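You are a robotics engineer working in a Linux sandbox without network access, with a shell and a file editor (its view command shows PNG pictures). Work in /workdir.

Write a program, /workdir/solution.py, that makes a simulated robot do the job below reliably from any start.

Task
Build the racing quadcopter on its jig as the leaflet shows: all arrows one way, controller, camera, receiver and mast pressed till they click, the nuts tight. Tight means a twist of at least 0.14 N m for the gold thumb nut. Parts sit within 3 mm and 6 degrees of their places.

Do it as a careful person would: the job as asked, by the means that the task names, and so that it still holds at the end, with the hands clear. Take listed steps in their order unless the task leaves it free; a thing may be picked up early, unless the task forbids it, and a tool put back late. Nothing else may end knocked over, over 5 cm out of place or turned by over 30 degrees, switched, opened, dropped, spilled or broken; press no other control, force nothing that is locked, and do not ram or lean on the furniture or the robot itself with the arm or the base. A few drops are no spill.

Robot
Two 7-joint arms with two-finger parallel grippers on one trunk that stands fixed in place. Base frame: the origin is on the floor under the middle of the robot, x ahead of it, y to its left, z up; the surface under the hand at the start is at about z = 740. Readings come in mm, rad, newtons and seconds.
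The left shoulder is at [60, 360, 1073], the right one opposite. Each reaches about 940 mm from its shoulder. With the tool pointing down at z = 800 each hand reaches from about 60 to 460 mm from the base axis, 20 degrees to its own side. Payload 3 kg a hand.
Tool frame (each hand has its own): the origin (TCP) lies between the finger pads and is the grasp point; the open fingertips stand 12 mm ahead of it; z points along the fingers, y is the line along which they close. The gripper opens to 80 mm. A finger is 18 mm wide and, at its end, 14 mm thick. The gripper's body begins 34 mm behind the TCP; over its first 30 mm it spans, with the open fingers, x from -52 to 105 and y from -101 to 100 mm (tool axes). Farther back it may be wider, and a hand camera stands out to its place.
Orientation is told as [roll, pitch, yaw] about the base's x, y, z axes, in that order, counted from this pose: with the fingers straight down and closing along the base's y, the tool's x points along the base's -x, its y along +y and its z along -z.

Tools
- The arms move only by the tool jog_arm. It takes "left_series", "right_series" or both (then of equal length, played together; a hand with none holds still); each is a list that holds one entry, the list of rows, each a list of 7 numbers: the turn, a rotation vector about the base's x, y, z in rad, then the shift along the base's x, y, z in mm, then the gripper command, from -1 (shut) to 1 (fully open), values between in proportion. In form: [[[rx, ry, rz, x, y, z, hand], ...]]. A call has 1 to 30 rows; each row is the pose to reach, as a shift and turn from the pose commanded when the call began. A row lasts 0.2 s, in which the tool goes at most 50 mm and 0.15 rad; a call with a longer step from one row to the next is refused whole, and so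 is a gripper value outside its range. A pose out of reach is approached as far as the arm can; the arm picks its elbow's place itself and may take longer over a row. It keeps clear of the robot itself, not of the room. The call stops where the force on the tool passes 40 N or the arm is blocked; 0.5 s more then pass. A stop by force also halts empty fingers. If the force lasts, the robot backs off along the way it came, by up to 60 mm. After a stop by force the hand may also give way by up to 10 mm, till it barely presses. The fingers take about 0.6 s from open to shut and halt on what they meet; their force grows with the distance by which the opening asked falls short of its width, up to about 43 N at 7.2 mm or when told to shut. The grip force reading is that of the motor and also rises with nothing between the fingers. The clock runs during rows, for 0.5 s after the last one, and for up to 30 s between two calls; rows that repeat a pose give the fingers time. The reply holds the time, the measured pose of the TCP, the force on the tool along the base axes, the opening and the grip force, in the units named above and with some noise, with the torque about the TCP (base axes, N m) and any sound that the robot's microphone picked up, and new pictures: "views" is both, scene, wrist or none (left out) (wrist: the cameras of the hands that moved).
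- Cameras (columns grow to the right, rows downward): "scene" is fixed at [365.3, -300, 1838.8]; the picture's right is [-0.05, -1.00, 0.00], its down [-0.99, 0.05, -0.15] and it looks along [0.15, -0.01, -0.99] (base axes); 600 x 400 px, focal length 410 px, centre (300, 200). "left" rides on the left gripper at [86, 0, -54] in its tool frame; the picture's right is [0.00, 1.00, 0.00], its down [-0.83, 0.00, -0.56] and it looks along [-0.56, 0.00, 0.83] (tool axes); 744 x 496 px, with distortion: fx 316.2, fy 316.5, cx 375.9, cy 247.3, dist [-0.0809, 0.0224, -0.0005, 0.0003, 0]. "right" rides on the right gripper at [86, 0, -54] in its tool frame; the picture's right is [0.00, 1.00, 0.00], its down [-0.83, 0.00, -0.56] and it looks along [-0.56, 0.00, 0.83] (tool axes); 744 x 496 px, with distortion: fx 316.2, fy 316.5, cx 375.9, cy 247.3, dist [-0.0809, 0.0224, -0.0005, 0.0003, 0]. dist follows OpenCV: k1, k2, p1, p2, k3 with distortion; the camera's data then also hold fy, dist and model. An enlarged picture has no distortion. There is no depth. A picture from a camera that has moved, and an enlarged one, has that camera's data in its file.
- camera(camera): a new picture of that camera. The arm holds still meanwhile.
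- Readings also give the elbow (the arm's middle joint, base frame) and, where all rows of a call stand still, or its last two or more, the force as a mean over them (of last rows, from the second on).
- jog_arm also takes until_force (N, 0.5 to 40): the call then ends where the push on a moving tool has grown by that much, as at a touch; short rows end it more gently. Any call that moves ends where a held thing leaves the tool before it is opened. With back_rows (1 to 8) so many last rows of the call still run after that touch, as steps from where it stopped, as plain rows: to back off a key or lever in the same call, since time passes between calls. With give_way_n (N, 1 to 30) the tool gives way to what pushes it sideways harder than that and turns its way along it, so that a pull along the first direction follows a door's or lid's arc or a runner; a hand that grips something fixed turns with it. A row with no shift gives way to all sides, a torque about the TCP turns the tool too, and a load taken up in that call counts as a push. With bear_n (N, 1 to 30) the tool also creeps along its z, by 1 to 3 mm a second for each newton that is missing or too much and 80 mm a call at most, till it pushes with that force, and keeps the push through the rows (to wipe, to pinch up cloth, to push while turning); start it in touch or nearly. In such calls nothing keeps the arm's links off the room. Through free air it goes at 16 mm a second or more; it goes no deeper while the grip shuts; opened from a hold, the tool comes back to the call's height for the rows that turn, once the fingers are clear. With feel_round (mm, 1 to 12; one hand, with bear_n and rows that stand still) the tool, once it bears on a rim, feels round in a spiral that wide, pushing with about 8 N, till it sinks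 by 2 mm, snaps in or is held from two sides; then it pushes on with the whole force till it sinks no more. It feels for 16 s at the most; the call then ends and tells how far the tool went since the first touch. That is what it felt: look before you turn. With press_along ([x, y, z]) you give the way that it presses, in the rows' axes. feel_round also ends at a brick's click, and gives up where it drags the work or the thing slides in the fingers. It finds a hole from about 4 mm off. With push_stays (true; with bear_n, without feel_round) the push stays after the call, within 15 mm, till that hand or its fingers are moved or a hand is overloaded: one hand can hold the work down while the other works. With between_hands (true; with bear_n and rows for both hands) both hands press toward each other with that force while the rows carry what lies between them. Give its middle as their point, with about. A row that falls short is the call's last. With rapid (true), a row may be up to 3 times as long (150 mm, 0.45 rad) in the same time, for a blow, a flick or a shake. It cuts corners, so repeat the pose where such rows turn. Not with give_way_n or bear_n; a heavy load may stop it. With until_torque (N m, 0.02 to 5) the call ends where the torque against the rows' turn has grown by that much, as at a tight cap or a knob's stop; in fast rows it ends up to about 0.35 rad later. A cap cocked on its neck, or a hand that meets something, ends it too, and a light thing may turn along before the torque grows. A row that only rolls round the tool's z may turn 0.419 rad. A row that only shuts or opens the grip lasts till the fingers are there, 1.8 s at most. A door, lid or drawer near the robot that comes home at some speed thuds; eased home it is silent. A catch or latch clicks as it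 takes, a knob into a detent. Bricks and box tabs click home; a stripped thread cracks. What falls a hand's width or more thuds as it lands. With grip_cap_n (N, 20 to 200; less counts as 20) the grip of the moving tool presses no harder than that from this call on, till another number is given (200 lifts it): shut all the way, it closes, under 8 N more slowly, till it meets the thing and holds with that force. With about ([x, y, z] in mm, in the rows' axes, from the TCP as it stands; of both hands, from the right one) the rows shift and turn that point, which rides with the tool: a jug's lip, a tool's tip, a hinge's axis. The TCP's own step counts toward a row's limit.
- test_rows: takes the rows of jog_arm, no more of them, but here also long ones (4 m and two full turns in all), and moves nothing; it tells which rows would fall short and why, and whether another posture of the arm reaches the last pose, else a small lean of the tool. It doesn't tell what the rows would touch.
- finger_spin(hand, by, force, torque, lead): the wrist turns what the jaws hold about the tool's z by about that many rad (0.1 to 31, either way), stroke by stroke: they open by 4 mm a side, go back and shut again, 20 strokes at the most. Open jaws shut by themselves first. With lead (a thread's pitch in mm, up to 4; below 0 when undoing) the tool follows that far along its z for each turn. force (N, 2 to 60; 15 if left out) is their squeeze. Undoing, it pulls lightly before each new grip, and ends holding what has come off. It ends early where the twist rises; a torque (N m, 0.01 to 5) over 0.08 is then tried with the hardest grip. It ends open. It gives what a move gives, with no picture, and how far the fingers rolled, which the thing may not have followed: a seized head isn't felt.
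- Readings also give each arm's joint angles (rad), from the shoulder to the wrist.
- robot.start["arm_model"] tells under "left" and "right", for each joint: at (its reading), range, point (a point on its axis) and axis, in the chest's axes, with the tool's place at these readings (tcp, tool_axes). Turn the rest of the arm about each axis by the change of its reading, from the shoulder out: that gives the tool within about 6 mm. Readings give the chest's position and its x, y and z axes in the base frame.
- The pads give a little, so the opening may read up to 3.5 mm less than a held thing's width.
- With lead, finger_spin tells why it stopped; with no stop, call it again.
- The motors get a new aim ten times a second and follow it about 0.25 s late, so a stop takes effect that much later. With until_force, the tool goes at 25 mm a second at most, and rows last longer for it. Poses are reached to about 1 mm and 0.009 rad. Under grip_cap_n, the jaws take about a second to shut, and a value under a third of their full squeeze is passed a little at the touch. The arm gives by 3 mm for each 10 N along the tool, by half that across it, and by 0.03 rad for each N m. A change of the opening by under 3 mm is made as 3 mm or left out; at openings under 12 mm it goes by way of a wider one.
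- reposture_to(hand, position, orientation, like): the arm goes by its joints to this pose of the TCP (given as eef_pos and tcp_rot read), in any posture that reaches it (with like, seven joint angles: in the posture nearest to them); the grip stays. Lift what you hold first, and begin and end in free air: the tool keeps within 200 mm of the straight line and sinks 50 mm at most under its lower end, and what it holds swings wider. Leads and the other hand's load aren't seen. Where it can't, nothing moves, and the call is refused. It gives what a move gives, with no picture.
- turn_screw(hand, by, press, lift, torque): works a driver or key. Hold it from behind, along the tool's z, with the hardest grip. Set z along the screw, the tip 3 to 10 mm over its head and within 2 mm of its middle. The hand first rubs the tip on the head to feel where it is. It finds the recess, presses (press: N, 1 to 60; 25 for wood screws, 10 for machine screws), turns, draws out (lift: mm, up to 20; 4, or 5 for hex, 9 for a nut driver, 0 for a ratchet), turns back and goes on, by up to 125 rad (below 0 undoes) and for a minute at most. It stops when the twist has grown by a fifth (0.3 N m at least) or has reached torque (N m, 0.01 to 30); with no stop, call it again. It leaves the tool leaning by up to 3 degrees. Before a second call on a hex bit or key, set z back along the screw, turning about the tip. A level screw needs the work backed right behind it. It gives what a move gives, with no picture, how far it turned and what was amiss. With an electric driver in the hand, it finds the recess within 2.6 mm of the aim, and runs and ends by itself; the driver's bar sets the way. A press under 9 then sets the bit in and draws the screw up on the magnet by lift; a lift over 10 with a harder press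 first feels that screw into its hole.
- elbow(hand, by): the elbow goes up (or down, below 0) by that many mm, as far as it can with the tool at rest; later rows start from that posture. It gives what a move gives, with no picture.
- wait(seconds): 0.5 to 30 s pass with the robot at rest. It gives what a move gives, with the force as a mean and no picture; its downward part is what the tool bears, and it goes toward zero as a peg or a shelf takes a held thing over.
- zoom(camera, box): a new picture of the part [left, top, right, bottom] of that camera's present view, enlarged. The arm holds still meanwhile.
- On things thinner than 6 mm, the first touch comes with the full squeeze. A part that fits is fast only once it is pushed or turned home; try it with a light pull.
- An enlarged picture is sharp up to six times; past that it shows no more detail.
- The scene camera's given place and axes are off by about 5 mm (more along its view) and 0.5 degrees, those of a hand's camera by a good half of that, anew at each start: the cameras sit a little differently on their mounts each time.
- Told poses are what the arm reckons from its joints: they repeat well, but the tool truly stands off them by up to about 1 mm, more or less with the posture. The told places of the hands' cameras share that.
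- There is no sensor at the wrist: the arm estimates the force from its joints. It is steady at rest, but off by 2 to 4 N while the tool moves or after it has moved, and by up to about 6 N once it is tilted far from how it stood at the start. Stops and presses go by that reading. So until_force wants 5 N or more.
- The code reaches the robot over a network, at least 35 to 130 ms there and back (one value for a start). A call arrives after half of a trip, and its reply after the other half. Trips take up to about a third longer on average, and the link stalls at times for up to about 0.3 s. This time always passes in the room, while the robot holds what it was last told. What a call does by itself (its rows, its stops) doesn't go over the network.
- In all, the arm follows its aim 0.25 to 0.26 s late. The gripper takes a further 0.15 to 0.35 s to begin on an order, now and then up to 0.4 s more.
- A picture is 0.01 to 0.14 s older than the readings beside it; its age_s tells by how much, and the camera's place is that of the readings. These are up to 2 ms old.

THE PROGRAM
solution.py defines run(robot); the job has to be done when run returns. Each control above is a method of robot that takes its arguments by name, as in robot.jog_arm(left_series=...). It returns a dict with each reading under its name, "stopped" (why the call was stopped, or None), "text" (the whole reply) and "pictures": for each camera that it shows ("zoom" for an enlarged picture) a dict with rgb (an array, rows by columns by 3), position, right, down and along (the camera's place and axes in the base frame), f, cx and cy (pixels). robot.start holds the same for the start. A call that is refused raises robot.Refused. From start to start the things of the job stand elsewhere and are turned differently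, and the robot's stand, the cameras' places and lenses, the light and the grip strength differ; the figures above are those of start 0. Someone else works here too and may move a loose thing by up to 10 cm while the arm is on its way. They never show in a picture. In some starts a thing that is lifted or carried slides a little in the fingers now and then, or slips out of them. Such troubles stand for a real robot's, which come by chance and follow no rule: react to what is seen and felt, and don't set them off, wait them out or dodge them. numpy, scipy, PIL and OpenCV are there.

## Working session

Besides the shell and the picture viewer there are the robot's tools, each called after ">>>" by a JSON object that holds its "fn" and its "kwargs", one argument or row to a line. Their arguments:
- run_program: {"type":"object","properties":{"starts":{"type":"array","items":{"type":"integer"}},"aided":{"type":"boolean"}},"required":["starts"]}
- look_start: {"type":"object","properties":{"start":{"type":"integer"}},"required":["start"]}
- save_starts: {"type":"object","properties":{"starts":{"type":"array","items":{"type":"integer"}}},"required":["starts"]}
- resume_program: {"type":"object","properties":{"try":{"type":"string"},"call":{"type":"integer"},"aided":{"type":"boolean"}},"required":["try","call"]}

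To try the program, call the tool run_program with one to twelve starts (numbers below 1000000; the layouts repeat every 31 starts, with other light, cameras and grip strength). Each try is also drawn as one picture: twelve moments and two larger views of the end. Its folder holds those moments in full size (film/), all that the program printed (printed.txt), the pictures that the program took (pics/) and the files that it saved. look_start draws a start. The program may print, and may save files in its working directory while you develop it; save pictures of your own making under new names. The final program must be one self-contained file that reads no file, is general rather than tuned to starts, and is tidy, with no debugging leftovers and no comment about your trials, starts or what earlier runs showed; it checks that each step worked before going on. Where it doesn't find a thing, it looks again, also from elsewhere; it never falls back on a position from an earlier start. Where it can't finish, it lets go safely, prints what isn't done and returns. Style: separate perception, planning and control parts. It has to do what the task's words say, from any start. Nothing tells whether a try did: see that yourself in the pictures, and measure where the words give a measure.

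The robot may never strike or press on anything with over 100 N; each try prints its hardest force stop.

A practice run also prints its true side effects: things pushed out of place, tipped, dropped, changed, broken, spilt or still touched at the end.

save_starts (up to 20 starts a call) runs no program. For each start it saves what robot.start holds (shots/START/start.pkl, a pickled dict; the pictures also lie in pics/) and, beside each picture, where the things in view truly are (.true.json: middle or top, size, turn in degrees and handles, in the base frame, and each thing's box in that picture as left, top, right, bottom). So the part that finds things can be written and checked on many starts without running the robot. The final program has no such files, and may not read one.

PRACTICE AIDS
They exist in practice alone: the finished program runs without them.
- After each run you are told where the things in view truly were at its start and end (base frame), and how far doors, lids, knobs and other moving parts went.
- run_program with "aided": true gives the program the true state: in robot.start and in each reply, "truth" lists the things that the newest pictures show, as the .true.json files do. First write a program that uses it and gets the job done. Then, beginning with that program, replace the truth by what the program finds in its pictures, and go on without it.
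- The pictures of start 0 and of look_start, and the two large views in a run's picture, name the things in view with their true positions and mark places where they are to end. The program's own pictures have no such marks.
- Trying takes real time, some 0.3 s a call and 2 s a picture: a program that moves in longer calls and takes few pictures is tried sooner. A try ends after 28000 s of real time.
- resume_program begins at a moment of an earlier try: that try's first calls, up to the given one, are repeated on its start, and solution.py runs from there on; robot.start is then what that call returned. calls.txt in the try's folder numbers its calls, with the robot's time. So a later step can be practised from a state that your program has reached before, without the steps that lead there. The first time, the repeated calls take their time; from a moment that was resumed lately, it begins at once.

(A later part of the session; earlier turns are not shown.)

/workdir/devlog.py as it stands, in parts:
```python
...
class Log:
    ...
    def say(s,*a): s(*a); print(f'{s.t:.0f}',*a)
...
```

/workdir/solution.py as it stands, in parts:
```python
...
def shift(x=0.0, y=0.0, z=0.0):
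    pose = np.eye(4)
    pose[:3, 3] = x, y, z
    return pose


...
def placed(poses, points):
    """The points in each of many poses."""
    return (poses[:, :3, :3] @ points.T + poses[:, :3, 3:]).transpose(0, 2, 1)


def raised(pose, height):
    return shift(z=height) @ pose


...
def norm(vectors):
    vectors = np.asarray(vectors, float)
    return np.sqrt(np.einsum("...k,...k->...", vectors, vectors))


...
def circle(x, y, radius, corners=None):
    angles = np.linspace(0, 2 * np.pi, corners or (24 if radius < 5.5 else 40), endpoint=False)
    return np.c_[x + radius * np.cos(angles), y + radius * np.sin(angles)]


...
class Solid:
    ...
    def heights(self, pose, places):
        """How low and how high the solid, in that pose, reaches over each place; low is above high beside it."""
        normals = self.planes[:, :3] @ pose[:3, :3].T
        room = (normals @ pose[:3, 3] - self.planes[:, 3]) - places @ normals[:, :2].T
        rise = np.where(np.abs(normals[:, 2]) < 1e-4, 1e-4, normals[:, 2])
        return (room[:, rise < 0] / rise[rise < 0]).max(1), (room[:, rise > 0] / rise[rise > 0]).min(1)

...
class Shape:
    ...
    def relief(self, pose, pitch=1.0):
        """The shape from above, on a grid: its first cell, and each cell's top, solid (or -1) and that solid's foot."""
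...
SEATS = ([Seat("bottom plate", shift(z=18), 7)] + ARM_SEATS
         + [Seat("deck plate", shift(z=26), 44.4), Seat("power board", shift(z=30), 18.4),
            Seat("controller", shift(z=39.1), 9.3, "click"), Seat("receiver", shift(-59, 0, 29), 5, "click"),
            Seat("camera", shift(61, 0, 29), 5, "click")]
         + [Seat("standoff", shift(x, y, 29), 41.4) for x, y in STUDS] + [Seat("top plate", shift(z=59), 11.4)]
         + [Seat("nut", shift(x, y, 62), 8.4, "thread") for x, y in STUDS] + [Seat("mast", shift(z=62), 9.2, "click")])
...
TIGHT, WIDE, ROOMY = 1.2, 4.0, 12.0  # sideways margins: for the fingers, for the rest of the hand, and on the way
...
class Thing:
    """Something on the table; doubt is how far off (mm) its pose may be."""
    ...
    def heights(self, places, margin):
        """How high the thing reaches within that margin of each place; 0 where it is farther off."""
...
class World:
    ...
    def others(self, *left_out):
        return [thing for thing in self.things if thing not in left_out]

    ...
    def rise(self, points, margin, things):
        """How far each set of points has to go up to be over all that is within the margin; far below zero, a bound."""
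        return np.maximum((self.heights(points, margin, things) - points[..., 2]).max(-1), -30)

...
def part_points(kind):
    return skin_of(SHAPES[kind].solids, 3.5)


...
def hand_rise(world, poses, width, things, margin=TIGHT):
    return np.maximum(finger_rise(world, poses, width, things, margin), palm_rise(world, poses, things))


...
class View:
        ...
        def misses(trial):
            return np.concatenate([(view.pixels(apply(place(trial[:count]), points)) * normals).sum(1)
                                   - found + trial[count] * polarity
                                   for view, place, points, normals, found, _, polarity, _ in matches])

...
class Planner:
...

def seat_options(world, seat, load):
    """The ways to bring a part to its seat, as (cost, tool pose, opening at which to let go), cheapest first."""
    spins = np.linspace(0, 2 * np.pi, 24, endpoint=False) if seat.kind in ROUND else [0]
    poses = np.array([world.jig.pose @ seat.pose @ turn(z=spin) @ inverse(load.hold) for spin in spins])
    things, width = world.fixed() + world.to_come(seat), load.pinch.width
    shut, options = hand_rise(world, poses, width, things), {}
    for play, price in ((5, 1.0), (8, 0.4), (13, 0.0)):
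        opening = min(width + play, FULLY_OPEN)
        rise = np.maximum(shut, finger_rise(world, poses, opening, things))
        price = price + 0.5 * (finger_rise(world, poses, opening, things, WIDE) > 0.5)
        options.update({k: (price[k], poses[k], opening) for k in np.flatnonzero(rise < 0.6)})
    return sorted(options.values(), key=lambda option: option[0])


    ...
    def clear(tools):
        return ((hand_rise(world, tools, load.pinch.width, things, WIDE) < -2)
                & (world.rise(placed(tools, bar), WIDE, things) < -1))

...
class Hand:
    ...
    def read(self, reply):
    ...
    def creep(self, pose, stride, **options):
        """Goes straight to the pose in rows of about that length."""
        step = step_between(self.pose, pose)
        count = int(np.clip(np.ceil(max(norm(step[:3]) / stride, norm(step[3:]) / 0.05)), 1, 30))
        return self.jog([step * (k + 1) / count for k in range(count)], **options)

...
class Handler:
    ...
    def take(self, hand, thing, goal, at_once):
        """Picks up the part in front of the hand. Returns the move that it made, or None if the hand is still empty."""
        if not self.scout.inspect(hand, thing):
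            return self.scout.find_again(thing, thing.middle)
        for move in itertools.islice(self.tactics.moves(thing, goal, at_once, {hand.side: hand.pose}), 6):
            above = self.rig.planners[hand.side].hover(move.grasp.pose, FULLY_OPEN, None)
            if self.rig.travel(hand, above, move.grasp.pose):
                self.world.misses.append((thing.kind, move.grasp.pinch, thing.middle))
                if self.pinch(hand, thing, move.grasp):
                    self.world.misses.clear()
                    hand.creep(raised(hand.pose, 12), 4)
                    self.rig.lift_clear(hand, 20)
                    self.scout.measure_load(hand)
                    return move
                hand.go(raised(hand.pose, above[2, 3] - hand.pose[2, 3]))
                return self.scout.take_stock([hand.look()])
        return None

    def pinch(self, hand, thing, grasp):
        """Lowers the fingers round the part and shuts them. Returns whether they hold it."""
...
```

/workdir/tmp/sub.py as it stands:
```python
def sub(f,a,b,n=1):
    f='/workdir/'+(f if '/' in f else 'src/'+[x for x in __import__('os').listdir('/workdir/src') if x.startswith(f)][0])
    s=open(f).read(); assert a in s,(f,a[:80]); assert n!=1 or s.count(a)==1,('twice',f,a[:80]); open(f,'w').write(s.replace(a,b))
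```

View /workdir/tmp/o.png

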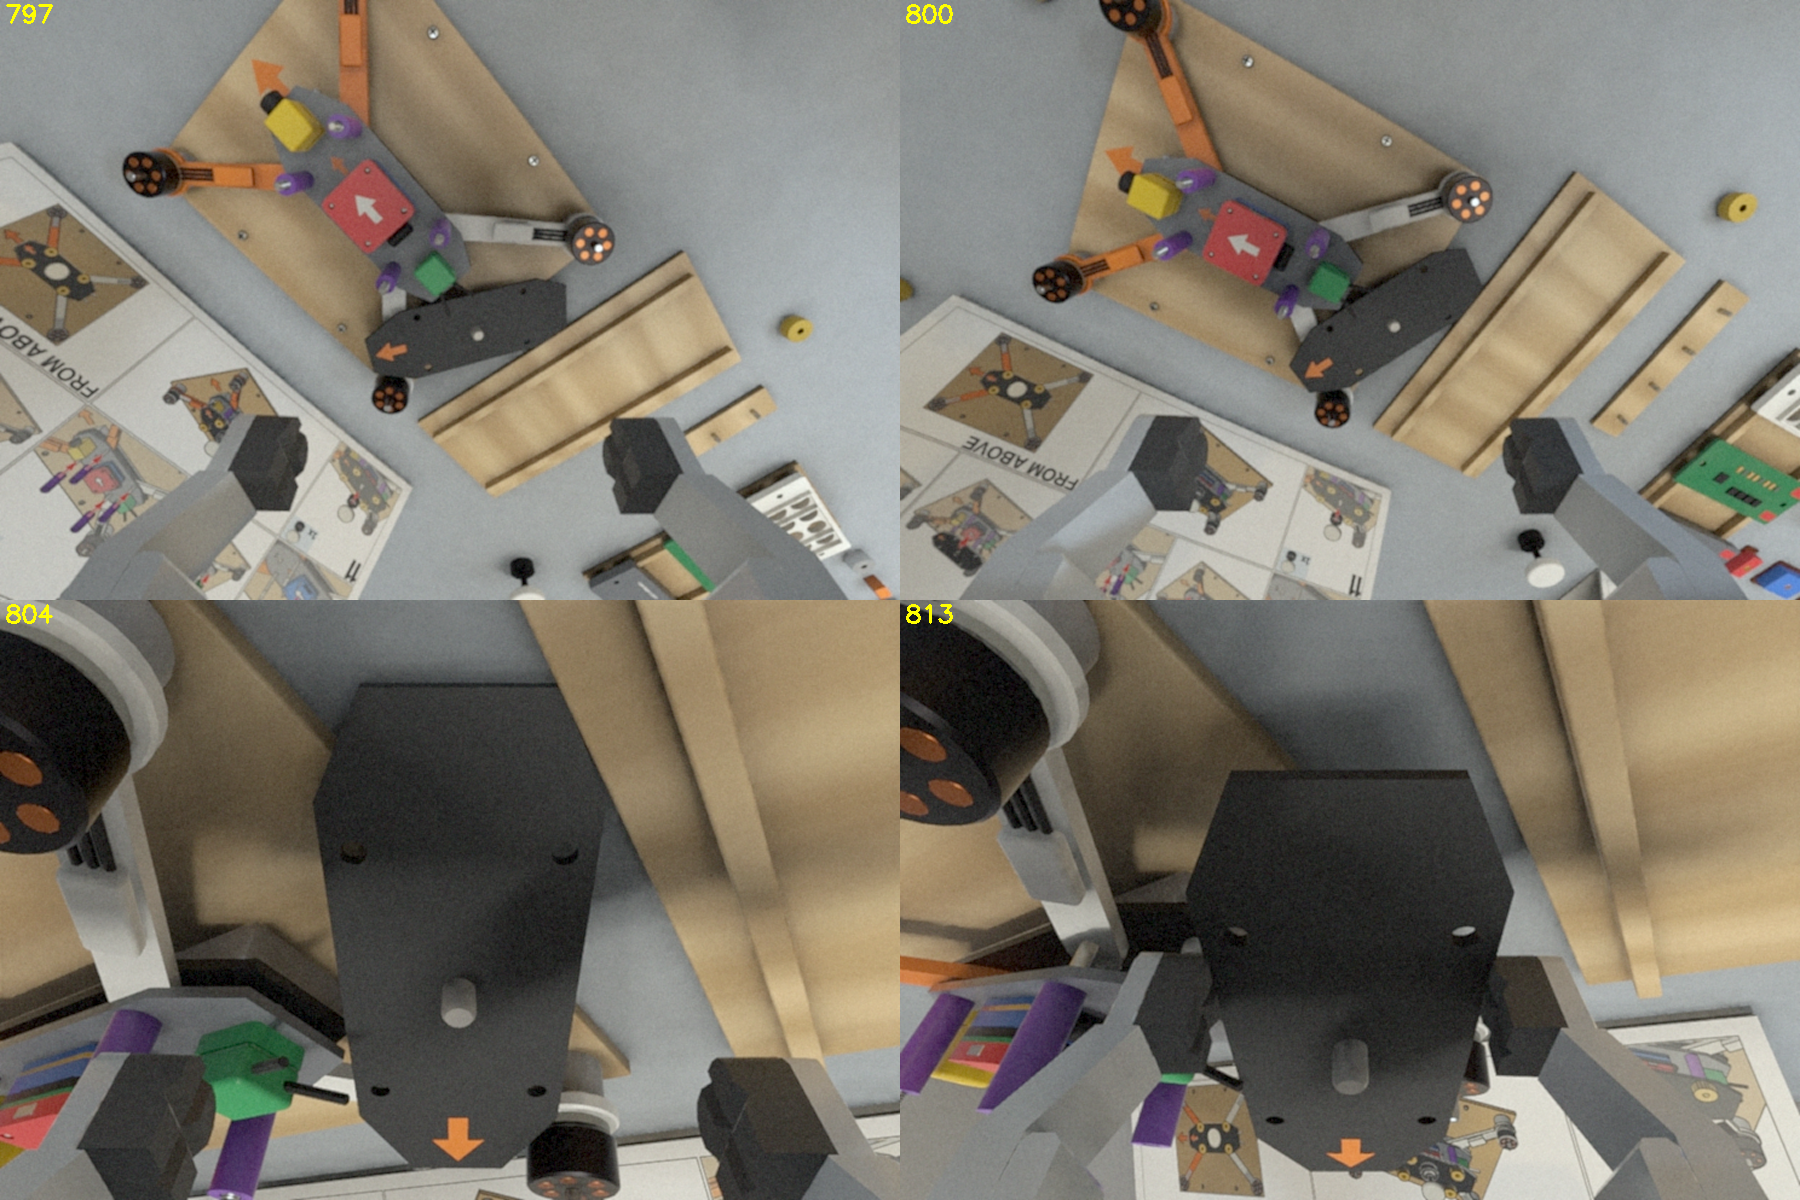

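```bash
cd /workdir && cat src/c_*.py src/l_*.py
```

```text
# =====================================================================================
# The world: what stands where, and how high the hand has to be to clear it
# =====================================================================================

TIGHT, WIDE, ROOMY = 1.2, 4.0, 12.0  # sideways margins: for the fingers, for the rest of the hand, and on the way
Load = namedtuple("Load", "thing hold pinch")  # a part in the hand, its pose in the tool's frame, and where it is held


def looked_up(first, heights, places, pitch=1.0):
    """The heights of a grid with an empty border, at these places."""
    rows, columns = (np.clip(places[..., k] / pitch - first[k] + 0.5, 0, heights.shape[k] - 1).astype(np.intp)
                     for k in (0, 1))
    return heights[rows, columns]


class Thing:
    """Something on the table; doubt is how far off (mm) its pose may be."""

    def __init__(self, kind, pose, doubt):
        self.kind, self.shape, self.seat = kind, SHAPES[kind], None
        self.put(pose, doubt)

    def put(self, pose, doubt):
        self.pose, self.doubt, self.reliefs = pose, doubt, {}
        self.middle, corners = apply(pose, self.shape.middle), apply(pose, self.shape.corners)
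        self.low, self.high = corners.min(0), corners.max(0)
        self.bounds = np.array([self.low - [doubt + 1, doubt + 1, 1e3], self.high + [doubt + 1, doubt + 1, 30]])

    @property
    def body(self):
        return self.shape, self.pose

    def heights(self, places, margin):
        """How high the thing reaches within that margin of each place; 0 where it is farther off."""
        if not self.reliefs:
            first, top, _, _ = self.shape.relief(self.pose)
            self.reliefs[0] = first, np.maximum(top, 0)
        grow = round(margin + self.doubt) if margin else 0
        if grow not in self.reliefs:
            first, top = self.reliefs[0]
            disc = cv2.getStructuringElement(cv2.MORPH_ELLIPSE, (2 * grow + 1,) * 2)
            self.reliefs[grow] = first - grow, cv2.dilate(np.pad(top, grow), disc)
        return looked_up(*self.reliefs[grow], places)

    def hides(self, point, eye):
        back = inverse(self.pose)
        return self.shape.hides(apply(back, [point]), apply(back, eye), 8)[0]

    def reaches_over(self, other):
        return other.heights(apply(self.pose, part_points(self.kind)), 0).astype(bool).mean() > 0.05

    def lies_on(self, other):
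        if (self.low[:2] > other.high[:2]).any() or (self.high[:2] < other.low[:2]).any():
            return False
        first, _, owner, foot = self.shape.relief(self.pose)
        below = other.heights(np.argwhere(owner >= 0) + first, 0)
        gaps = (foot[owner >= 0] - below)[below > 0]
        return len(gaps) > 8 and np.median(gaps) > -2.5


class World:
    def __init__(self, level):
        self.level, self.things, self.walls, self.jig = level, [], [], None
        self.hints, self.misses, self.random = [], [], np.random.default_rng(0)
        self.clutter = np.zeros(2), np.zeros((1, 1), np.float32), 1.0

    def loose(self, *kinds):
        return [thing for thing in self.things if thing.kind in (kinds or KIT) and not thing.seat]

    def fixed(self):
        return [thing for thing in self.things if thing.kind not in KIT or thing.seat]

    def others(self, *left_out):
        return [thing for thing in self.things if thing not in left_out]

    def missing(self, kind):
        return KIT[kind] - sum(thing.kind == kind for thing in self.things)

    def mistakable(self, kind):
        """The parts that may pass for one of this kind: the loose ones, and the seated ones of its colour."""
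        return [thing for thing in self.things if thing.kind in KIT and (not thing.seat or alike(thing.kind, kind))]

    def misses_at(self, thing, pinch):
        """How often a pinch of this sort has failed on a part where it lies now."""
        return sum((kind, other.axis, other.width) == (thing.kind, pinch.axis, pinch.width)
                   and norm(place - thing.middle) < 25 for kind, other, place in self.misses)

    def in_work_area(self, place):
        x, y, _ = place - self.jig.middle
        within_walls = all(place @ out < distance for out, distance in self.walls)
        return within_walls and place[0] > 245 and x < 420 and abs(y) < 560

    def occupant(self, seat):
        return next((thing for thing in self.things if thing.seat is seat), None)

    def open_seats(self, *kinds):
        return [seat for seat in SEATS if seat.kind in (kinds or KIT) and not self.occupant(seat)]

    def finished_build(self):
        return [Thing(seat.kind, self.jig.pose @ seat.pose, 0.0) for seat in SEATS]

    def to_come(self, seat):
        """The parts that will be built in between now and this seat's turn."""
        earlier = itertools.takewhile(lambda pair: pair[0] is not seat, zip(SEATS, self.finished_build))
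        return [thing for other, thing in earlier if not self.occupant(other)]

    def heights(self, places, margin, things):
        """How high the table, the walls or these things reach within that margin of each place."""
        heights = np.full(places.shape[:-1], self.level, np.float32)
        low, high = places.min(-2), places.max(-2)
        bounds = np.array([thing.bounds for thing in things]).reshape(-1, 2, 3)[..., :places.shape[-1]]
        nears = ((bounds[:, 0] - margin < high[..., None, :]) & (bounds[:, 1] + margin > low[..., None, :])).all(-1).T
        for thing, near in itertools.compress(zip(things, nears), nears.any(tuple(range(1, nears.ndim)))):
            heights[near] = np.maximum(heights[near], thing.heights(places[..., :2][near], margin))
        for (x, y, _), distance in self.walls:
            if np.maximum(low[..., :2] * (x, y), high[..., :2] * (x, y)).sum(-1).max() > distance - margin:
                heights[x * places[..., 0] + y * places[..., 1] > distance - margin] = 1e4
        return heights

    def rise(self, points, margin, things):
        """How far each set of points has to go up to be over all that is within the margin; far below zero, a bound."""
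        return np.maximum((self.heights(points, margin, things) - points[..., 2]).max(-1), -30)

    def clutter_at(self, places):
        """How high something that is no known thing may reach at each place."""
        first, heights, pitch = self.clutter
        return self.level + looked_up(first, heights, places, pitch)


def skin_of(solids, spacing):
    """Points over the outside of these solids."""
    points = np.vstack([solid.skin(spacing) for solid in solids])
    return points[np.min([solid.gaps(points) for solid in solids], axis=0) > -1]


@functools.cache
def part_points(kind):
    return skin_of(SHAPES[kind].solids, 3.5)


PAD = box(-9, 9, 0, 14.3, -5.3, 12)
FINGER_POINTS = skin_of([Solid(corners) for corners in (PAD, finger_solids(0)[2], palm_solids(0)[0])], 2.6)
PALM_POINTS = skin_of([Solid(corners) for corners in palm_solids(0)[2:]], 8.0)
PALM_POINTS = PALM_POINTS[(PALM_POINTS[:, 2] > -99) | (norm(PALM_POINTS[:, :2]) > 45)]


def finger_points(width):
    one = FINGER_POINTS + [0, width / 2, 0]
    return np.vstack([one, one * [-1, -1, 1]])


def finger_rise(world, poses, width, things, margin=TIGHT):
    return world.rise(placed(poses, finger_points(width)), margin, things) + 0.3


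def palm_rise(world, poses, things, margin=WIDE):
    return world.rise(placed(poses, PALM_POINTS), margin, things) + 2.5


def hand_rise(world, poses, width, things, margin=TIGHT):
    return np.maximum(finger_rise(world, poses, width, things, margin), palm_rise(world, poses, things))
# =====================================================================================
# Control, part 2: moving the arms about, and looking for things
# =====================================================================================

STATIONS = {  # for each round of looking: the camera's place from the jig, how steeply it looks down, and its turn
    "right": [[(-220, -230, 80, 0), (30, -240, 65, 0), (10, 0, 65, 0), (-220, 30, 80, 0)],
              [(-280, -120, 88, 0), (-100, -240, 75, -35), (90, -230, 58, -20), (-90, 60, 75, 20)]],
    "left": [[(-220, 390, 80, 0), (-110, 220, 68, 0), (10, 400, 65, 0)],
             [(-270, 280, 88, 0), (-100, 430, 75, -25), (70, 330, 58, 0)]]}


class Unfinished(Exception):
    """The job cannot go on."""


class Rig:
    """The two arms. One works while the other one is parked, and an empty hand travels open."""

    def __init__(self, robot, world):
        self.hands = {side: Hand(robot, side) for side in PARKS}
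        left, right = (hand.arm for hand in self.hands.values())
        self.planners = {"left": Planner(world, left, right), "right": Planner(world, right, left)}
        self.working, self.knocks = self.hands["left"], 0

    def lift_clear(self, hand, least=0.0):
        planner = self.planners[hand.side]
        widths = [hand.width] if hand.load else [hand.width, (hand.width + FULLY_OPEN) / 2, FULLY_OPEN]
        heights = [planner.hover(hand.pose, width, hand.load, least)[2, 3] - hand.pose[2, 3] for width in widths]
        if max(heights) > 0.5:
            hand.go(raised(hand.pose, max(heights)))

    def travel(self, hand, *poses):
        """Takes the hand to the first pose, in free air, in a stance that suits the rest. Returns whether it did."""
        if self.working not in (None, hand):
            self.park()
        self.working = hand
        self.lift_clear(hand)
        if not hand.load and hand.opening < FULLY_OPEN:
            hand.grip(FULLY_OPEN)
        stops = self.planners[hand.side].route(hand.pose, hand.joints, poses, hand.width, hand.load)
        stopped = stops and any(hand.swing(*stop) for stop in stops)
        if stopped or not stops:  #dev
            log.say("travel", hand.side, stopped and hand.stopped or stopped or "no route", hand.pose[:3, 3].round(), poses[0][:3, 3].round())  #dev
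        if stopped:
            self.knocks += "force" in (hand.stopped or "")
            hand.hold_still(3)
            hand.go(raised(hand.pose, 15))
            if self.knocks > 3:
                raise Unfinished("something that cannot be made out is in the hand's way")
        return bool(stops) and not stopped

    def park(self):
        hand = self.working
        for _ in range(3):
            if self.working is None or self.travel(hand, PARKS[hand.side]):
                self.working = None
                return
            hand.go(raised(hand.pose, 40))
        raise Unfinished(f"the {hand.side} arm finds no way back")


class Scout:
    """Takes pictures, and keeps the world up to date with them."""

    def __init__(self, rig, world):
        self.rig, self.world = rig, world

    def look_from(self, hand, place, elevation, yaw=0.0, leeway=180):
        """A picture from that place of the camera, or from so much nearer; None if the hand cannot get there."""
        planner, back = self.rig.planners[hand.side], unit((hand.arm.shoulder - place) * [1, 1, 0])
        pose = turn(z=yaw) @ turn(y=elevation + np.arcsin((TOOL_DOWN @ hand.mount)[2, 2])) @ TOOL_DOWN
        for distance in range(0, leeway + 1, 20):
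            pose[:3, 3] = place + distance * back - pose[:3, :3] @ hand.mount[:3, 3]
            if hand.arm.stretch(pose) < EASY_STRETCH and planner.reaches(pose):
                if planner.headroom([pose], FULLY_OPEN, None)[0] < 0 and self.rig.travel(hand, pose):
                    hand.hold_still()
                    return hand.look()
        return None

    def look_at(self, place, count=2):
        """Up to so many pictures of a place on the table, from different sides."""
        views, bearings = [], []
        tall = [thing for thing in self.world.things
                if thing.high[2] > place[2] + 35 and norm((thing.middle - place)[:2]) > thing.shape.radius / 2]
        for hand in sorted(self.rig.hands.values(),
                           key=lambda hand: norm((place - hand.arm.shoulder)[:2]) - 150 * (hand is self.rig.working)):
            ahead = np.arctan2(*(place - hand.arm.shoulder)[1::-1])
            for elevation, aside in itertools.product((68, 56, 44), (-20, 20, 0, -50, 50)):
                bearing = ahead + aside * DEG
                eye = place - apply(turn(z=bearing) @ turn(y=elevation * DEG), (250, 0, 0))
                hidden = any(thing.hides(place + 15 * UP, eye) for thing in tall)
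                if len(views) < count and not hidden and all(abs(bearing - other) > 0.3 for other in bearings):
                    view = self.look_from(hand, eye, elevation * DEG, bearing, 0)
                    views, bearings = (views + [view], bearings + [bearing]) if view else (views, bearings)
            if views:
                break
        return views

    def tour(self, hand, number):
        """Pictures of the hand's side of the table, each with the tool's pose."""
        shots = []
        for x, y, elevation, yaw in STATIONS[hand.side][number]:
            view = self.look_from(hand, self.world.jig.middle + [x, y, 330], elevation * DEG, yaw * DEG)
            shots += [(hand.pose, view)] if view else []
        return shots

    def find_jig(self):
        world, hand, views = self.world, self.rig.hands["right"], []
        ahead = hand.arm.shoulder * [1, 1, 0] + [440, 140, world.level + 340]
        world.jig = Thing("jig", shift(*ahead[:2] + [150, 0], world.level), 1.0)
        for y in (0, 170, -130):
            views += filter(None, [self.look_from(hand, ahead + [0, y, 0], 65 * DEG)])
            entry = find_wooden("jig", views, world.level, world.jig.middle)
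            log("jig", entry.pose[:3, 3], entry.score)  #dev
            if entry.score > 0.55:
                world.jig.put(entry.pose, 1.0)
                return world.things.append(world.jig)
        raise Unfinished("the jig is not to be seen")

    def survey(self):
        """Finds the jig, sets the cameras right by it and by the fingers, and then finds everything else."""
        world, hands, shots, finger_views = self.world, list(self.rig.hands.values()), [], []
        self.find_jig()
        for number, hand in enumerate(hands):
            own = self.tour(hand, 0)
            finger_views.append(mount_from_fingers(hand.look(apply(hand.pose, FINGERS.corners * 1.1)), hand.pose))
            hand.mount, hand.neutral = finger_views[-1].camera, table_colour([view.rgb for _, view in own])
            shots += [(number, tool, view) for tool, view in own]
        views = [view for _, _, view in shots]

        def remount():
            for number, tool, view in shots:
                view.camera, view.neutral, view.mask = tool @ hands[number].mount, hands[number].neutral, None

        remount()
        pose = find_wooden("jig", views, world.level, world.jig.middle).pose
        (hands[0].mount, hands[1].mount), pose = calibrate([hand.mount for hand in hands], finger_views, shots, pose)
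        world.jig.put(flat(*pose[:3, 3], yaw_of(pose)), 0.3)
        world.level = pose[2, 3]
        remount()
        find_everything(world, views)
        log("missing", KIT - Counter(thing.kind for thing in world.things), [(t.kind, t.middle.round()) for t in world.things if t.kind not in KIT], world.walls)  #dev
        for kind in self.missing_kinds():
            self.follow_hints(kind, 1)
        if self.missing_kinds():
            self.look_around(1)
        log.dump(world)  #dev

    def missing_kinds(self):
        return [kind for kind in SEARCH_ORDER if self.world.missing(kind)]

    def look_around(self, number):
        hands = sorted(self.rig.hands.values(), key=lambda hand: hand is not self.rig.working)
        self.take_stock([view for hand in hands for _, view in self.tour(hand, number)])

    def follow_hints(self, kind, wanted):
        """Takes a closer look at doubtful finds of a kind, as long as so many of it are missing."""
        for _ in range(3):
            hints = [hint for hint in self.world.hints if hint.kind == kind]
            hint = max(hints, key=lambda hint: hint.score, default=None)
            if hint and self.world.missing(kind) >= wanted:
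                self.take_stock(self.look_at(apply(hint.pose, SHAPES[kind].middle)))
                self.world.hints = [other for other in self.world.hints
                                    if norm(other.pose[:3, 3] - hint.pose[:3, 3]) > 40]

    def search(self, kind, near=None):
        """Looks for a part until one more of its kind is known: round the place given, at doubtful finds, all over."""
        missing = self.world.missing(kind)
        if near is not None:
            under = [thing for thing in self.world.fixed() if thing.kind != "leaflet"]
            top = self.world.heights(near[None, :2], ROOMY, under)
            self.take_stock(self.look_at(np.r_[near[:2], min(top[0], self.world.level + 70)], 3))
        for number in (1, 0):
            self.follow_hints(kind, missing)
            if self.world.missing(kind) >= missing:
                self.look_around(number)
        self.follow_hints(kind, missing)

    def take_stock(self, views):
        """Forgets the parts that are no longer where they were, and looks for all that are missing."""
        gone = [thing for thing in self.world.loose() if missed_in(views, thing, self.world)]
        self.world.things = self.world.others(*gone)
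        log("stock", "gone", [thing.kind for thing in gone], "missing", self.missing_kinds())  #dev
        find_parts(self.world, views, self.missing_kinds(), tumbled=True)
        self.check_build(views)

    def check_build(self, views):
        """Takes note of parts that have been knocked off the build, as they can be until the deck plate is on."""
        world = self.world
        built = [thing for thing in world.things if thing.seat and world.open_seats("deck plate")]
        large_unseen = any(SHAPES[kind].radius > 50 for kind in self.missing_kinds())  # it might hide the build
        if not large_unseen and any(knocked_off(views, thing, world) for thing in built):
            views = self.look_at(world.jig.middle + 20 * UP, 3)
            off = [thing for thing in built if knocked_off(views, thing, world)]
            log.say("knocked off", [thing.kind for thing in off])  #dev
            world.things = world.others(*(built if world.occupant(SEATS[0]) in off else off))
            find_parts(world, views, self.missing_kinds(), tumbled=True)

    def find_again(self, thing, near):
        log("find again", thing.kind, near.round())  #dev
        self.world.things = self.world.others(thing)
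        self.search(thing.kind, near)

    def review(self, thing):
        """Finds a part afresh from several sides; what was known stands if that neither shows nor rules it out."""
        world, missing, views = self.world, self.world.missing(thing.kind), self.look_at(thing.middle, 3)
        ruled_out = missed_in(views, thing, world)
        world.things.remove(thing)
        find_parts(world, views, [thing.kind], tumbled=True)
        log("review", thing.kind, ruled_out, world.missing(thing.kind) > missing)  #dev
        if world.missing(thing.kind) > missing and not ruled_out:
            world.things.append(Thing(thing.kind, thing.pose, SECOND_LOOK))

    def inspect(self, hand, thing):
        """Measures a part, and those beside it, from close by. Returns whether it is still there."""
        hand.hold_still()
        view = hand.look(np.vstack([thing.middle + box(-38, 38, -38, 38, 0, 0),
                                    apply(thing.pose, thing.shape.corners * 1.15)]))
        pose, score = close_fit(self.world, thing, view)
        log("inspect", thing.kind, round(score, 2), step_between(thing.pose, pose) * [1, 1, 1, 57, 57, 57])  #dev
        if score < SURE:
            return False
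        thing.put(pose, 0.4)
        for other in self.world.loose():
            if other is not thing and other.kind == thing.kind and overlap(thing.kind, pose, other.kind, other.pose):
                self.world.things.remove(other)
            elif other.doubt > 1 and norm(other.middle - thing.middle) < 60 + other.shape.radius:
                if view.sees(apply(other.pose, other.shape.points)).mean() > 0.7:
                    other_pose, score = close_fit(self.world, other, view)
                    if score > SURE + 0.1:
                        other.put(other_pose, 0.8)
        return True

    def measure_load(self, hand, view=None):
        """Measures how the part lies in the fingers, and returns whether that is much as it was thought to be.

        A part that cannot be made out counts as held askew.
        """
        load = hand.load
        if load.pinch.skew:
            return True
        view = view or hand.look(apply(hand.pose @ load.hold, load.thing.shape.corners * 1.3))
        measured, score = held_fit(view, hand.pose, load)
        hand.load = measured if score > 0.4 else load._replace(pinch=load.pinch._replace(skew=True))
        points = part_points(load.thing.kind)
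        return norm(apply(hand.load.hold, points) - apply(load.hold, points)).max() < 3 + load.thing.shape.radius / 25

    def finds_seated(self, hand, seat):
        """Whether a part shows on its seat, from where the hand is or else from farther off."""
        home = self.world.jig.pose @ seat.pose
        hand.hold_still()
        view = hand.look(apply(home, np.vstack([SHAPES[seat.kind].corners * 1.15, box(-35, 35, -35, 35, 0, 0)])))
        return is_seated(self.world, seat, view) or any(
            is_seated(self.world, seat, view) for view in self.look_at(apply(home, SHAPES[seat.kind].middle)))
```

```bash
cd /workdir && grep -n "def relief" -A26 src/a_*.py; grep -n -E "^def (circle|placed|at_height|raised|shift|moved)" -A6 src/a_*.py; sed -n 1,140p src/h_*.py
```

```text
267:    def relief(self, pose, pitch=1.0):
268-        """The shape from above, on a grid: its first cell, and each cell's top, solid (or -1) and that solid's foot."""
269-        corners = apply(pose, self.corners)[:, :2] / pitch
270-        first = np.floor(corners.min(0)).astype(int) - 1
271-        size = np.ceil(corners.max(0)).astype(int) + 2 - first
272-        top, foot, owner = np.full(size, -np.inf, np.float32), np.zeros(size, np.float32), np.full(size, -1)
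273-        for index, solid in enumerate(self.solids):
274-            span = apply(pose, solid.corners)[:, :2] / pitch - first
275-            cells = np.mgrid[tuple(slice(int(a), int(b) + 2) for a, b in zip(span.min(0), span.max(0)))].reshape(2, -1)
276-            low, high = solid.heights(pose, (cells.T + first) * pitch)
277-            above = (low <= high) & (high > top[tuple(cells)])
278-            cells = tuple(cells[:, above])
279-            top[cells], foot[cells], owner[cells] = high[above], low[above], index
280-        return first, top, owner, foot
23:def shift(x=0.0, y=0.0, z=0.0):
24-    pose = np.eye(4)
25-    pose[:3, 3] = x, y, z
26-    return pose
27-
28-
29-def turn(x=0.0, y=0.0, z=0.0):
--
58:def placed(poses, points):
59-    """The points in each of many poses."""
60-    return (poses[:, :3, :3] @ points.T + poses[:, :3, 3:]).transpose(0, 2, 1)
61-
62-
63:def raised(pose, height):
64-    return shift(z=height) @ pose
65-
66-
67:def moved(pose, step):
68-    """The pose shifted, and turned about its own origin, along the base's axes."""
69-    result = turn(*step[3:6]) @ pose
70-    result[:3, 3] = pose[:3, 3] + step[:3]
71-    return result
72-
73-
--
109:def circle(x, y, radius, corners=None):
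110-    angles = np.linspace(0, 2 * np.pi, corners or (24 if radius < 5.5 else 40), endpoint=False)
111-    return np.c_[x + radius * np.cos(angles), y + radius * np.sin(angles)]
112-
113-
114-def mirrored(half):
115-    """A closed outline from its half on the +y side."""
--
119:def at_height(outline, z):
120-    return np.c_[outline, np.full(len(outline), float(z))]
121-
122-
123-def prism(outline, low, high):
124-    return np.vstack([at_height(outline, low), at_height(outline, high)])
125-
# =====================================================================================
# Planning, part 2: routes through free air
# =====================================================================================

STRIDE, SWING = 46.0, 0.14  # the longest step and turn of one row
SNUG = 2.5  # the sideways margin that will do near the two ends of a route
SWIVELS = (0.0, -0.3, 0.3, -0.65, 0.65)
PARKS = {"left": shift(360, 520, 1000) @ TOOL_DOWN, "right": shift(380, -380, 990) @ TOOL_DOWN}
HAND_CORNERS = np.array([(0, 0, 12), (0, 104, -60), (0, -104, -60), (106, 0, -60), (0, 0, -250)])
Stop = namedtuple("Stop", "pose joints")


def leg(start, end):
    """Rows that lead straight from one pose to another, and start and end gently."""
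    step = step_between(start, end)
    length = max(norm(step[:3]) / STRIDE, norm(step[3:]) / SWING, 0.01)
    strides = np.array([0.45] + [1.0] * max(0, int(np.ceil(length - 0.9))) + [0.45] * int(length > 0.45))
    return [moved(start, share * step) for share in np.cumsum(strides) / strides.sum()]


def subdivided(start, end):
    step = step_between(start, end)
    count = int(max(norm(step[:3]) / 49.5, norm(step[3:]) / 0.148)) + 1
    return [moved(start, step * k / count) for k in range(1, count + 1)]


class Planner:
    """Plans for one arm, while the other one is parked."""

    def __init__(self, world, arm, other):
        self.world, self.arm, self.beside = world, arm, other.balls(other.posture(PARKS[other.side])[None])[0]

    def arm_clear(self, postures, sway=0.0):
        """For each posture, whether the arm keeps off the other arm, walls and things if its elbow sways so far."""
        middles, radii = self.arm.balls(postures), BALL_RADII + sway * BALL_SWAYS
        gaps = norm(middles[:, :, None] - self.beside) - radii[:, None] - BALL_RADII
        points = (middles[:, :, None] + radii[:, None, None] * BALL)[:, :-3].reshape(len(postures), -1, 3)
        return (gaps.min((1, 2)) > 43 + sway) & (self.world.rise(points, WIDE, self.world.things) < -WIDE)

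    def stances(self, *poses):
        """The postures at the first pose from which the arm gets to all the others as well."""
        for swivel in SWIVELS if max(map(self.arm.stretch, poses)) < WRIST_REACH else ():
            postures = []
            for pose in poses:
                joints = self.arm.track(postures[-1], pose) if postures else self.arm.posture(pose, swivel)
                if joints is None or self.arm.slack(joints) < 0.12:
                    break
                postures.append(joints)
            else:
                if self.arm_clear(np.array(postures), 8.0).all():
                    yield postures[0]

    def reaches(self, *poses):
        return next(self.stances(*poses), None) is not None

    def headroom(self, poses, width, load, margin=ROOMY):
        """How far the hand, with its load, has to go up at each pose to pass over everything."""
        poses, things = np.array(poses), self.world.others(load and load.thing)
        points = [finger_points(width)[::3], PALM_POINTS[::2]]
        points += [apply(load.hold, part_points(load.thing.kind))] if load else []
        points = placed(poses, np.vstack(points))
        rise = self.world.rise(points, margin, things) + margin
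        if margin < ROOMY:
            return rise
        clutter = (self.world.clutter_at(points) - points[..., 2]).max(1)
        return np.maximum(rise, np.minimum(clutter, 60 + self.world.level - poses[:, 2, 3]))

    def stops_from(self, pose, joints):
        """This stop and others, above it and on the way to where the hand can turn freely."""
        inward = (self.arm.shoulder - pose[:3, 3])[:2]
        to_hub = inward + [450, -170 * np.sign(self.arm.shoulder[1])]
        stops = [Stop(pose, joints)]
        offsets = [(0, 0), 0.4 * to_hub, to_hub] + [0.16 * inward] * int(norm(inward) > 650)
        for offset, height in list(itertools.product(offsets, (0, 45, 120, 220)))[1:]:
            there = shift(*offset, height) @ pose
            posture = self.arm.track(joints, there) if there[2, 3] < self.world.level + 380 else None
            stops += [Stop(there, posture)] if posture is not None and self.arm.slack(posture) > 0.06 else []
        return stops

    def hazard(self, first, last, ends, width, load):
        """The price (s) of the risk in going from one stop to another by the joints; infinite if the way is blocked.

        An arm that starts too near to something may still move away from it.
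        """
        corners = placed(self.arm.forward(np.linspace(first.joints, last.joints, 9))[0], HAND_CORNERS)
        postures = np.linspace(first.joints, last.joints, 8 + int(norm(np.diff(corners, axis=0)).max(1).sum() / 10))
        poses = self.arm.forward(postures)[0]
        line = np.linspace(first.pose, last.pose, len(poses))[:, :3, 3]
        if norm(poses[:, :3, 3] - line).max() > 150 or poses[:, 2, 3].min() < line[:, 2].min() - 35:
            return np.inf
        arm_clear, hand_clear = self.arm_clear(postures[::-2])[::-1], self.headroom(poses, width, load, SNUG) < -2
        if not (arm_clear[0 if arm_clear[0] else 3:].all() and hand_clear[0 if hand_clear[0] else 3:].all()):
            return np.inf
        corners = placed(poses, HAND_CORNERS[:4])
        from_ends = [norm((corners - apply(end, HAND_CORNERS[:4]))[..., :2]).max(1) for end in ends]
        far = poses[np.min(from_ends, axis=0) > 45]
        if not len(far) or self.headroom(far, width, load).max() < 0:
            return 0.0
        return 12.0 if self.headroom(far, width, load, WIDE).max() < 0 else np.inf

    def quickest(self, stops, width, load):
        """The quickest safe way from the first of these stops to the last, by any of the others; or None."""
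        postures, checked = np.array([stop.joints for stop in stops]), set()
        times = 1.0 + 1.3 * np.abs(postures[:, None] - postures).max(-1)
        cramped = self.headroom([stop.pose for stop in stops], width, load, SNUG) > -2
        times[:, ~self.arm_clear(postures) | cramped] = np.inf
        while True:
            before, path = dijkstra(times, indices=0, return_predecessors=True)[1], [len(stops) - 1]
            while path[0] > 0:
                path.insert(0, before[path[0]])
            if path[0] < 0:
                return None
            step = next((step for step in zip(path, path[1:]) if step not in checked), None)
            if step is None:
                return [stops[index] for index in path[1:]]
            times[step] += self.hazard(stops[step[0]], stops[step[1]], (stops[0].pose, stops[-1].pose), width, load)
            checked.add(step)

    def route(self, start, joints, poses, width, load):
        """The stops on the way to the first of the poses, in a stance that suits them all; or None."""
        tracked = self.arm.track(joints, start)
        outward = self.stops_from(start, joints if tracked is None or np.abs(tracked - joints).max() > 0.3 else tracked)
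        stances = sorted(self.stances(*poses), key=lambda last: 4 * abs(last[2]) + np.abs(last - joints).max())
        ways = (self.quickest(outward + self.stops_from(poses[0], last)[::-1], width, load) for last in stances[:3])
        return next(filter(None, ways), None)

    def viewpoint(self, pose):
        """The pose, a little way back from this one, from which the open hand's camera looks at what it is to take."""
        for back in (pose @ shift(z=-50), raised(pose, 50)):
            rise = self.headroom([back], FULLY_OPEN, None, WIDE)[0] + 4
            if rise < 45:
                return raised(back, max(0, rise))
        return None

    def hover(self, pose, width, load, least=10.0):
        """The pose straight above this one from which the hand can set off."""
        for height in np.arange(least, 130, 8):
            if self.headroom([raised(pose, height)], width, load, SNUG + 0.5)[0] < -3:
                return raised(pose, height)
        return raised(pose, 130)
```

```bash
cd /workdir && cat tmp/mock.py; grep -n "def find_everything" -A24 src/*.py
```

```text
"""kinematic stand-in for the robot: python3 tmp/mock.py [-v] layouts"""
exec(open('/workdir/tmp/load.py').read())
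V='-v' in sys.argv
class L:
    t=0; notes=[]
    def __call__(s,*a):
        if a[0]=='take' and (a[3]!='direct' or abs(a[7])>8): s.notes.append(f"{a[1].replace(' ','')[:7]}:{a[2][0]}{dict(direct='',skew='~',relay='>')[a[3]]}"+(f"{a[7]}" if abs(a[7])>8 else '')+(f"!{a[9]}" if a[9]>688 else ''))
        if a[0]=='stroke': s.notes.append(f'HOE({a[1]},{norm(a[3]):.0f},{a[4]},{a[5]})')
        if V and a[0] in('take','set down','stroke','blocked','tidy'): print(*a,flush=True)
    def say(s,*a): print('   !',*a,flush=True)
    def __getattr__(s,k): return lambda *a:None
log=L(); LIMIT=99; SPINS=6; OFFSET=(0,0)
def jog(h,steps,**o):
    p0=h.pose; h.stopped=None
    for st in steps:
        q=h.arm.track(h.joints,moved(p0,np.array(st)))
        if q is None or h.arm.slack(q)<-0.9: print('   ! IK fail',h.side,moved(p0,np.array(st))[:3,3]); break
        h.joints=q; h.pose=moved(p0,np.array(st))
    log.t+=.2*len(steps)+.6; h.width=h.opening if h.opening else h.expect
def use(h,tool,**a):
    h.stopped='torque asked for'
    if tool=='reposture_to':
        q=np.array(a['like']); log.t+=.9+1.31*np.abs(q-h.joints).max(); h.joints=q; h.pose=h.arm.forward(q)[0]; h.stopped=None
        if V and abs(q[2])>.1: print('   swivel',q[2])
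Hand.jog=jog; Hand.use=use
_p=Handler.pinch
def pinch(s,h,t,g): h.expect=g.pinch.width-1.5; return _p(s,h,t,g)
Handler.pinch=pinch
def inspect(s,h,t):
    t.put(t.pose,.4)
    for o in s.world.loose():
        if o.doubt>1 and norm(o.middle-t.middle)<45: o.put(o.pose,.8)
    return True
Scout.inspect=inspect; Scout.measure_load=lambda s,h,v=None:True; Scout.finds_seated=lambda *a:True; Scout.take_stock=lambda *a:None
Handler.press_home=lambda *a:True
def search(s,kind,near=None): raise Unfinished('search '+kind)
Scout.search=search
def again(s,t,near):
    if not s.look_at(near): print('   ! no view',near)
    t.put(t.pose,1.5)
Scout.find_again=again; Scout.review=lambda s,t:t.put(t.pose,1.5)
class FV:
    def behind(s,b): return s
Hand.look=lambda h,a=None:FV(); build_fit=lambda w,v:Fit(w.jig.pose,1)
def setup(n):
    global J
    class R: start=pickle.load(open(f'shots/{n}/start.pkl','rb'))
    J=Job(R); d=pickle.load(open(f'worlds/{n}.pkl','rb')); w=J.world
    w.things=[Thing(*t) for t in d['things']]; w.jig=w.things[0]; w.level,w.walls,w.clutter=d['level'],d['walls'],d['clutter']
    for h in J.rig.hands.values(): h.pose=PARKS[h.side]; h.joints=h.arm.posture(h.pose)
    J.rig.working=None
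    return J
if __name__=='__main__':
  for n in [int(a) for a in sys.argv[1:] if a[0]!='-']:
    setup(n); t0=time.time(); log.t=0; log.notes=[]; print('==',n,flush=True)
    try:
        J.build()
        J.withdraw()
    except Unfinished as e: print('   FAILED',e,20-len(J.world.open_seats()))
    print('  ',' '.join(log.notes),f'sim {log.t:.0f} cpu {time.time()-t0:.0f}',flush=True)
src/f_sense.py:91:def find_everything(world, views):
src/f_sense.py-92-    find_furniture(world, views)
src/f_sense.py-93-    find_parts(world, views, SEARCH_ORDER[:3])
src/f_sense.py-94-    find_holders(world, views)
src/f_sense.py-95-    find_parts(world, views, SEARCH_ORDER[3:])
src/f_sense.py-96-    find_clutter(world, views)
src/f_sense.py-97-
src/f_sense.py-98-
src/f_sense.py-99-def find_clutter(world, views):
src/f_sense.py-100-    pitch, first = 5.0, np.array([30, -180])
src/f_sense.py-101-    places = (np.stack(np.mgrid[:200, :340], -1) + first) * pitch
src/f_sense.py-102-    views = hidden_by(views, [thing for thing in world.things if thing.kind == "leaflet"])
src/f_sense.py-103-    heights = clutter_heights(views, world.things, places.reshape(-1, 2), world.level).reshape(places.shape[:2])
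src/f_sense.py-104-    heights = np.nan_to_num(heights, nan=5).astype(np.float32)
src/f_sense.py-105-    heights = cv2.morphologyEx(heights, cv2.MORPH_OPEN, np.ones((2, 2), np.uint8))
src/f_sense.py-106-    world.clutter = first - 1, np.pad(cv2.dilate(heights, np.ones((3, 3), np.uint8)), 1), pitch
src/f_sense.py-107-
src/f_sense.py-108-
src/f_sense.py-109-def laid_flat(kind, pose, level, eye):
src/f_sense.py-110-    """The nearest pose in which the thing rests on that level, moved along the line of sight."""
src/f_sense.py-111-    shape, rest = SHAPES[kind], rests(kind)[rest_of(kind, pose)]
src/f_sense.py-112-    up = rest[2, :3]
src/f_sense.py-113-    if kind in ROUND and abs(up[2]) < 0.9:
src/f_sense.py-114-        up = np.r_[unit(pose[2, :2]) * norm(up[:2]), up[2]]
src/f_sense.py-115-    axis, middle = np.cross(pose[:3, :3] @ up, UP), apply(pose, shape.middle)
```

```bash
cd /workdir/tmp && cat > e2.py <<'EOF'
from sub import sub
sub('c_', '''    def lies_on(self, other):
        if (self.low[:2] > other.high[:2]).any() or (self.high[:2] < other.low[:2]).any():
            return False
        first, _, owner, foot = self.shape.relief(self.pose)
        below = other.heights(np.argwhere(owner >= 0) + first, 0)
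        gaps = (foot[owner >= 0] - below)[below > 0]
        return len(gaps) > 8 and np.median(gaps) > -2.5
''', '''    def gaps_over(self, other, margin=0):
        """How high the thing is over the other one, at each place where it reaches within that margin of it."""
        if (self.low[:2] > other.high[:2] + margin).any() or (self.high[:2] < other.low[:2] - margin).any():
            return np.zeros(0)
        first, _, owner, foot = self.shape.relief(self.pose)
        below = other.heights(np.argwhere(owner >= 0) + first, margin)
        return (foot[owner >= 0] - below)[below > 0]

    def lies_on(self, other):
        gaps = self.gaps_over(other)
        return len(gaps) > 8 and np.median(gaps) > -2.5
''')
sub('i_', '''def seat_options(world, seat, load):
''', '''def way_out(world, load, tool):
    """The tool's poses that draw a part from under any overhang of the build, which it would lift off the jig."""
    gaps = {thing: thing.gaps_over(load.thing, TIGHT) for thing in world.things if thing.seat}
    roofs = {thing: gap[gap > -1].min() for thing, gap in gaps.items() if (gap > -1).any()}
    if not roofs:
        return []
    steps = np.vstack([circle(0, 0, radius, 24) for radius in range(4, 65, 4)])
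    tools = np.array([shift(*step) @ tool for step in steps])
    points = placed(tools @ load.hold, part_points(load.thing.kind))
    rises = np.maximum(world.rise(points, TIGHT, world.others(load.thing, *roofs)).clip(0),
                       hand_rise(world, tools, load.pinch.width, world.others(load.thing)))
    rises = np.maximum.accumulate(rises.reshape(-1, 24)).ravel() + 1
    best = np.argmin(rises + norm(steps) / 6 + 100 * (world.rise(points, WIDE, list(roofs)) > 3))
    return [raised(tool, max(0, min(rises[best], *roofs.values()))), raised(tools[best], rises[best])]


def seat_options(world, seat, load):
''')
sub('m_', '''                    self.world.misses.clear()
                    hand.creep(raised(hand.pose, 12), 4)
''', '''                    self.world.misses.clear()
                    for pose in way_out(self.world, hand.load, hand.pose):
                        log.say("way out", thing.kind, (pose - hand.pose)[:3, 3])  #dev
                        hand.creep(pose, 3, until_force=8)
                    hand.creep(raised(hand.pose, 12), 4)
''')
EOF
python3 e2.py && cd .. && cat > bak/resume_loader2.py <<'EOF'
exec(open('/workdir/dev.py').read())
LIMIT=15
_run=run
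_fe=find_everything
def find_everything(world,views):
    for s in SEATS[:14]:
        t=Thing(s.kind,world.jig.pose@s.pose,0.0); t.seat=s; world.things.append(t)
    _fe(world,views)
def run(robot):
    st=pickle.load(open('/workdir/shots/285/start.pkl','rb'))
    a=robot.camera(camera='left'); b=robot.camera(camera='right')
    start=dict(robot.start); start['pictures']={'left':a['pictures']['left'],'right':b['pictures']['right']}
    for k in ('arm_model','chest axes','chest position'): start[k]=st[k]
    class R:
        def __getattr__(s,k): return start if k=='start' else getattr(robot,k)
    _run(R())
EOF
cp bak/resume_loader2.py solution.py; sed -n 732,750p runs/048_start285/calls.txt
```

```text
732 924.9 s jog_arm
733 926.0 s jog_arm
734 927.5 s jog_arm
735 927.6 s zoom
736 929.5 s reposture_to
737 931.5 s reposture_to
738 933.1 s jog_arm
739 935.1 s reposture_to
740 935.9 s jog_arm
741 935.9 s camera
742 937.5 s reposture_to
743 939.0 s jog_arm
744 939.3 s camera
745 940.5 s reposture_to
746 941.2 s jog_arm
747 941.3 s camera
748 949.5 s reposture_to
749 950.2 s jog_arm
750 950.3 s zoom
```

>>> {"fn": "save_starts", "kwargs": {
  "starts": [285]
}}

```text
shots/285: start.pkl, pics/000_scene.true.json, pics/000_right.true.json, pics/000_left.true.json
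```

>>> {"fn": "resume_program", "kwargs": {
  "try": "048_start285",
  "call": 747,
  "aided": true
}}

```text
start 285: the program ran to its end; ended at 957 s after 13 calls; force stops 0; side effects: none; picture: runs/050_start285/film.png
truly, at the start (base frame, mm): bottom plate middle [735.0, 103.0, 781.0], turned -94.0 degrees; orange motor arm middle [646.0, -367.0, 757.0], turned -81.0 degrees; orange motor arm middle [436.0, -325.0, 757.0], turned -63.0 degrees; white motor arm middle [516.0, -333.0, 757.0], turned -89.0 degrees; white motor arm middle [707.0, -340.0, 757.0], turned -91.0 degrees; grey deck plate middle [518.0, -128.0, 756.0], turned -134.0 degrees; blue power board middle [902.0, -404.0, 744.0], turned 159.0 degrees; purple standoff middle [678.0, -95.0, 761.0], turned 27.0 degrees; purple standoff middle [804.0, 180.0, 755.0], turned -161.0 degrees; purple standoff middle [872.0, 182.0, 755.0], turned -15.0 degrees; purple standoff middle [405.0, 81.0, 755.0], turned 112.0 degrees; top plate middle [609.0, 114.0, 761.0], turned 50.0 degrees; red flight controller middle [548.0, -484.0, 745.0], turned -12.0 degrees; yellow nose camera middle [758.0, -326.0, 749.0], turned -162.0 degrees; green tail receiver middle [675.0, -505.0, 748.0], turned 20.0 degrees; white compass mast middle [823.0, 270.0, 762.0], turned -22.0 degrees
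truly, at the end (base frame, mm): bottom plate middle [650.0, -122.0, 784.0], turned -90.0 degrees; orange motor arm middle [704.0, -192.0, 778.0], turned -45.0 degrees; orange motor arm middle [596.0, -192.0, 778.0], turned -135.0 degrees; white motor arm middle [597.0, -48.0, 778.0], turned 135.0 degrees; white motor arm middle [705.0, -48.0, 778.0], turned 45.0 degrees; grey deck plate middle [650.0, -123.0, 777.0], turned -90.0 degrees; blue power board middle [650.0, -115.0, 774.0], turned -91.0 degrees; purple standoff middle [673.0, -160.0, 784.0], turned -171.0 degrees; purple standoff middle [672.0, -80.0, 784.0], turned -113.0 degrees; purple standoff middle [628.0, -80.0, 784.0], turned -22.0 degrees; purple standoff middle [628.0, -160.0, 784.0], turned 126.0 degrees; top plate middle [664.0, -6.0, 765.0], turned -32.0 degrees; red flight controller middle [650.0, -120.0, 784.0], turned -91.0 degrees; yellow nose camera middle [650.0, -186.0, 781.0], turned -91.0 degrees; green tail receiver middle [650.0, -53.0, 777.0], turned -91.0 degrees; white compass mast middle [823.0, 270.0, 762.0], turned -22.0 degrees
Stopped: the jig is not to be seen. Not fitted: bottom plate, orange arm, orange arm, white arm, white arm, deck plate, power board, controller, receiver, camera, standoff, standoff, standoff, standoff, top plate, nut, nut, nut, nut, mast.
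```

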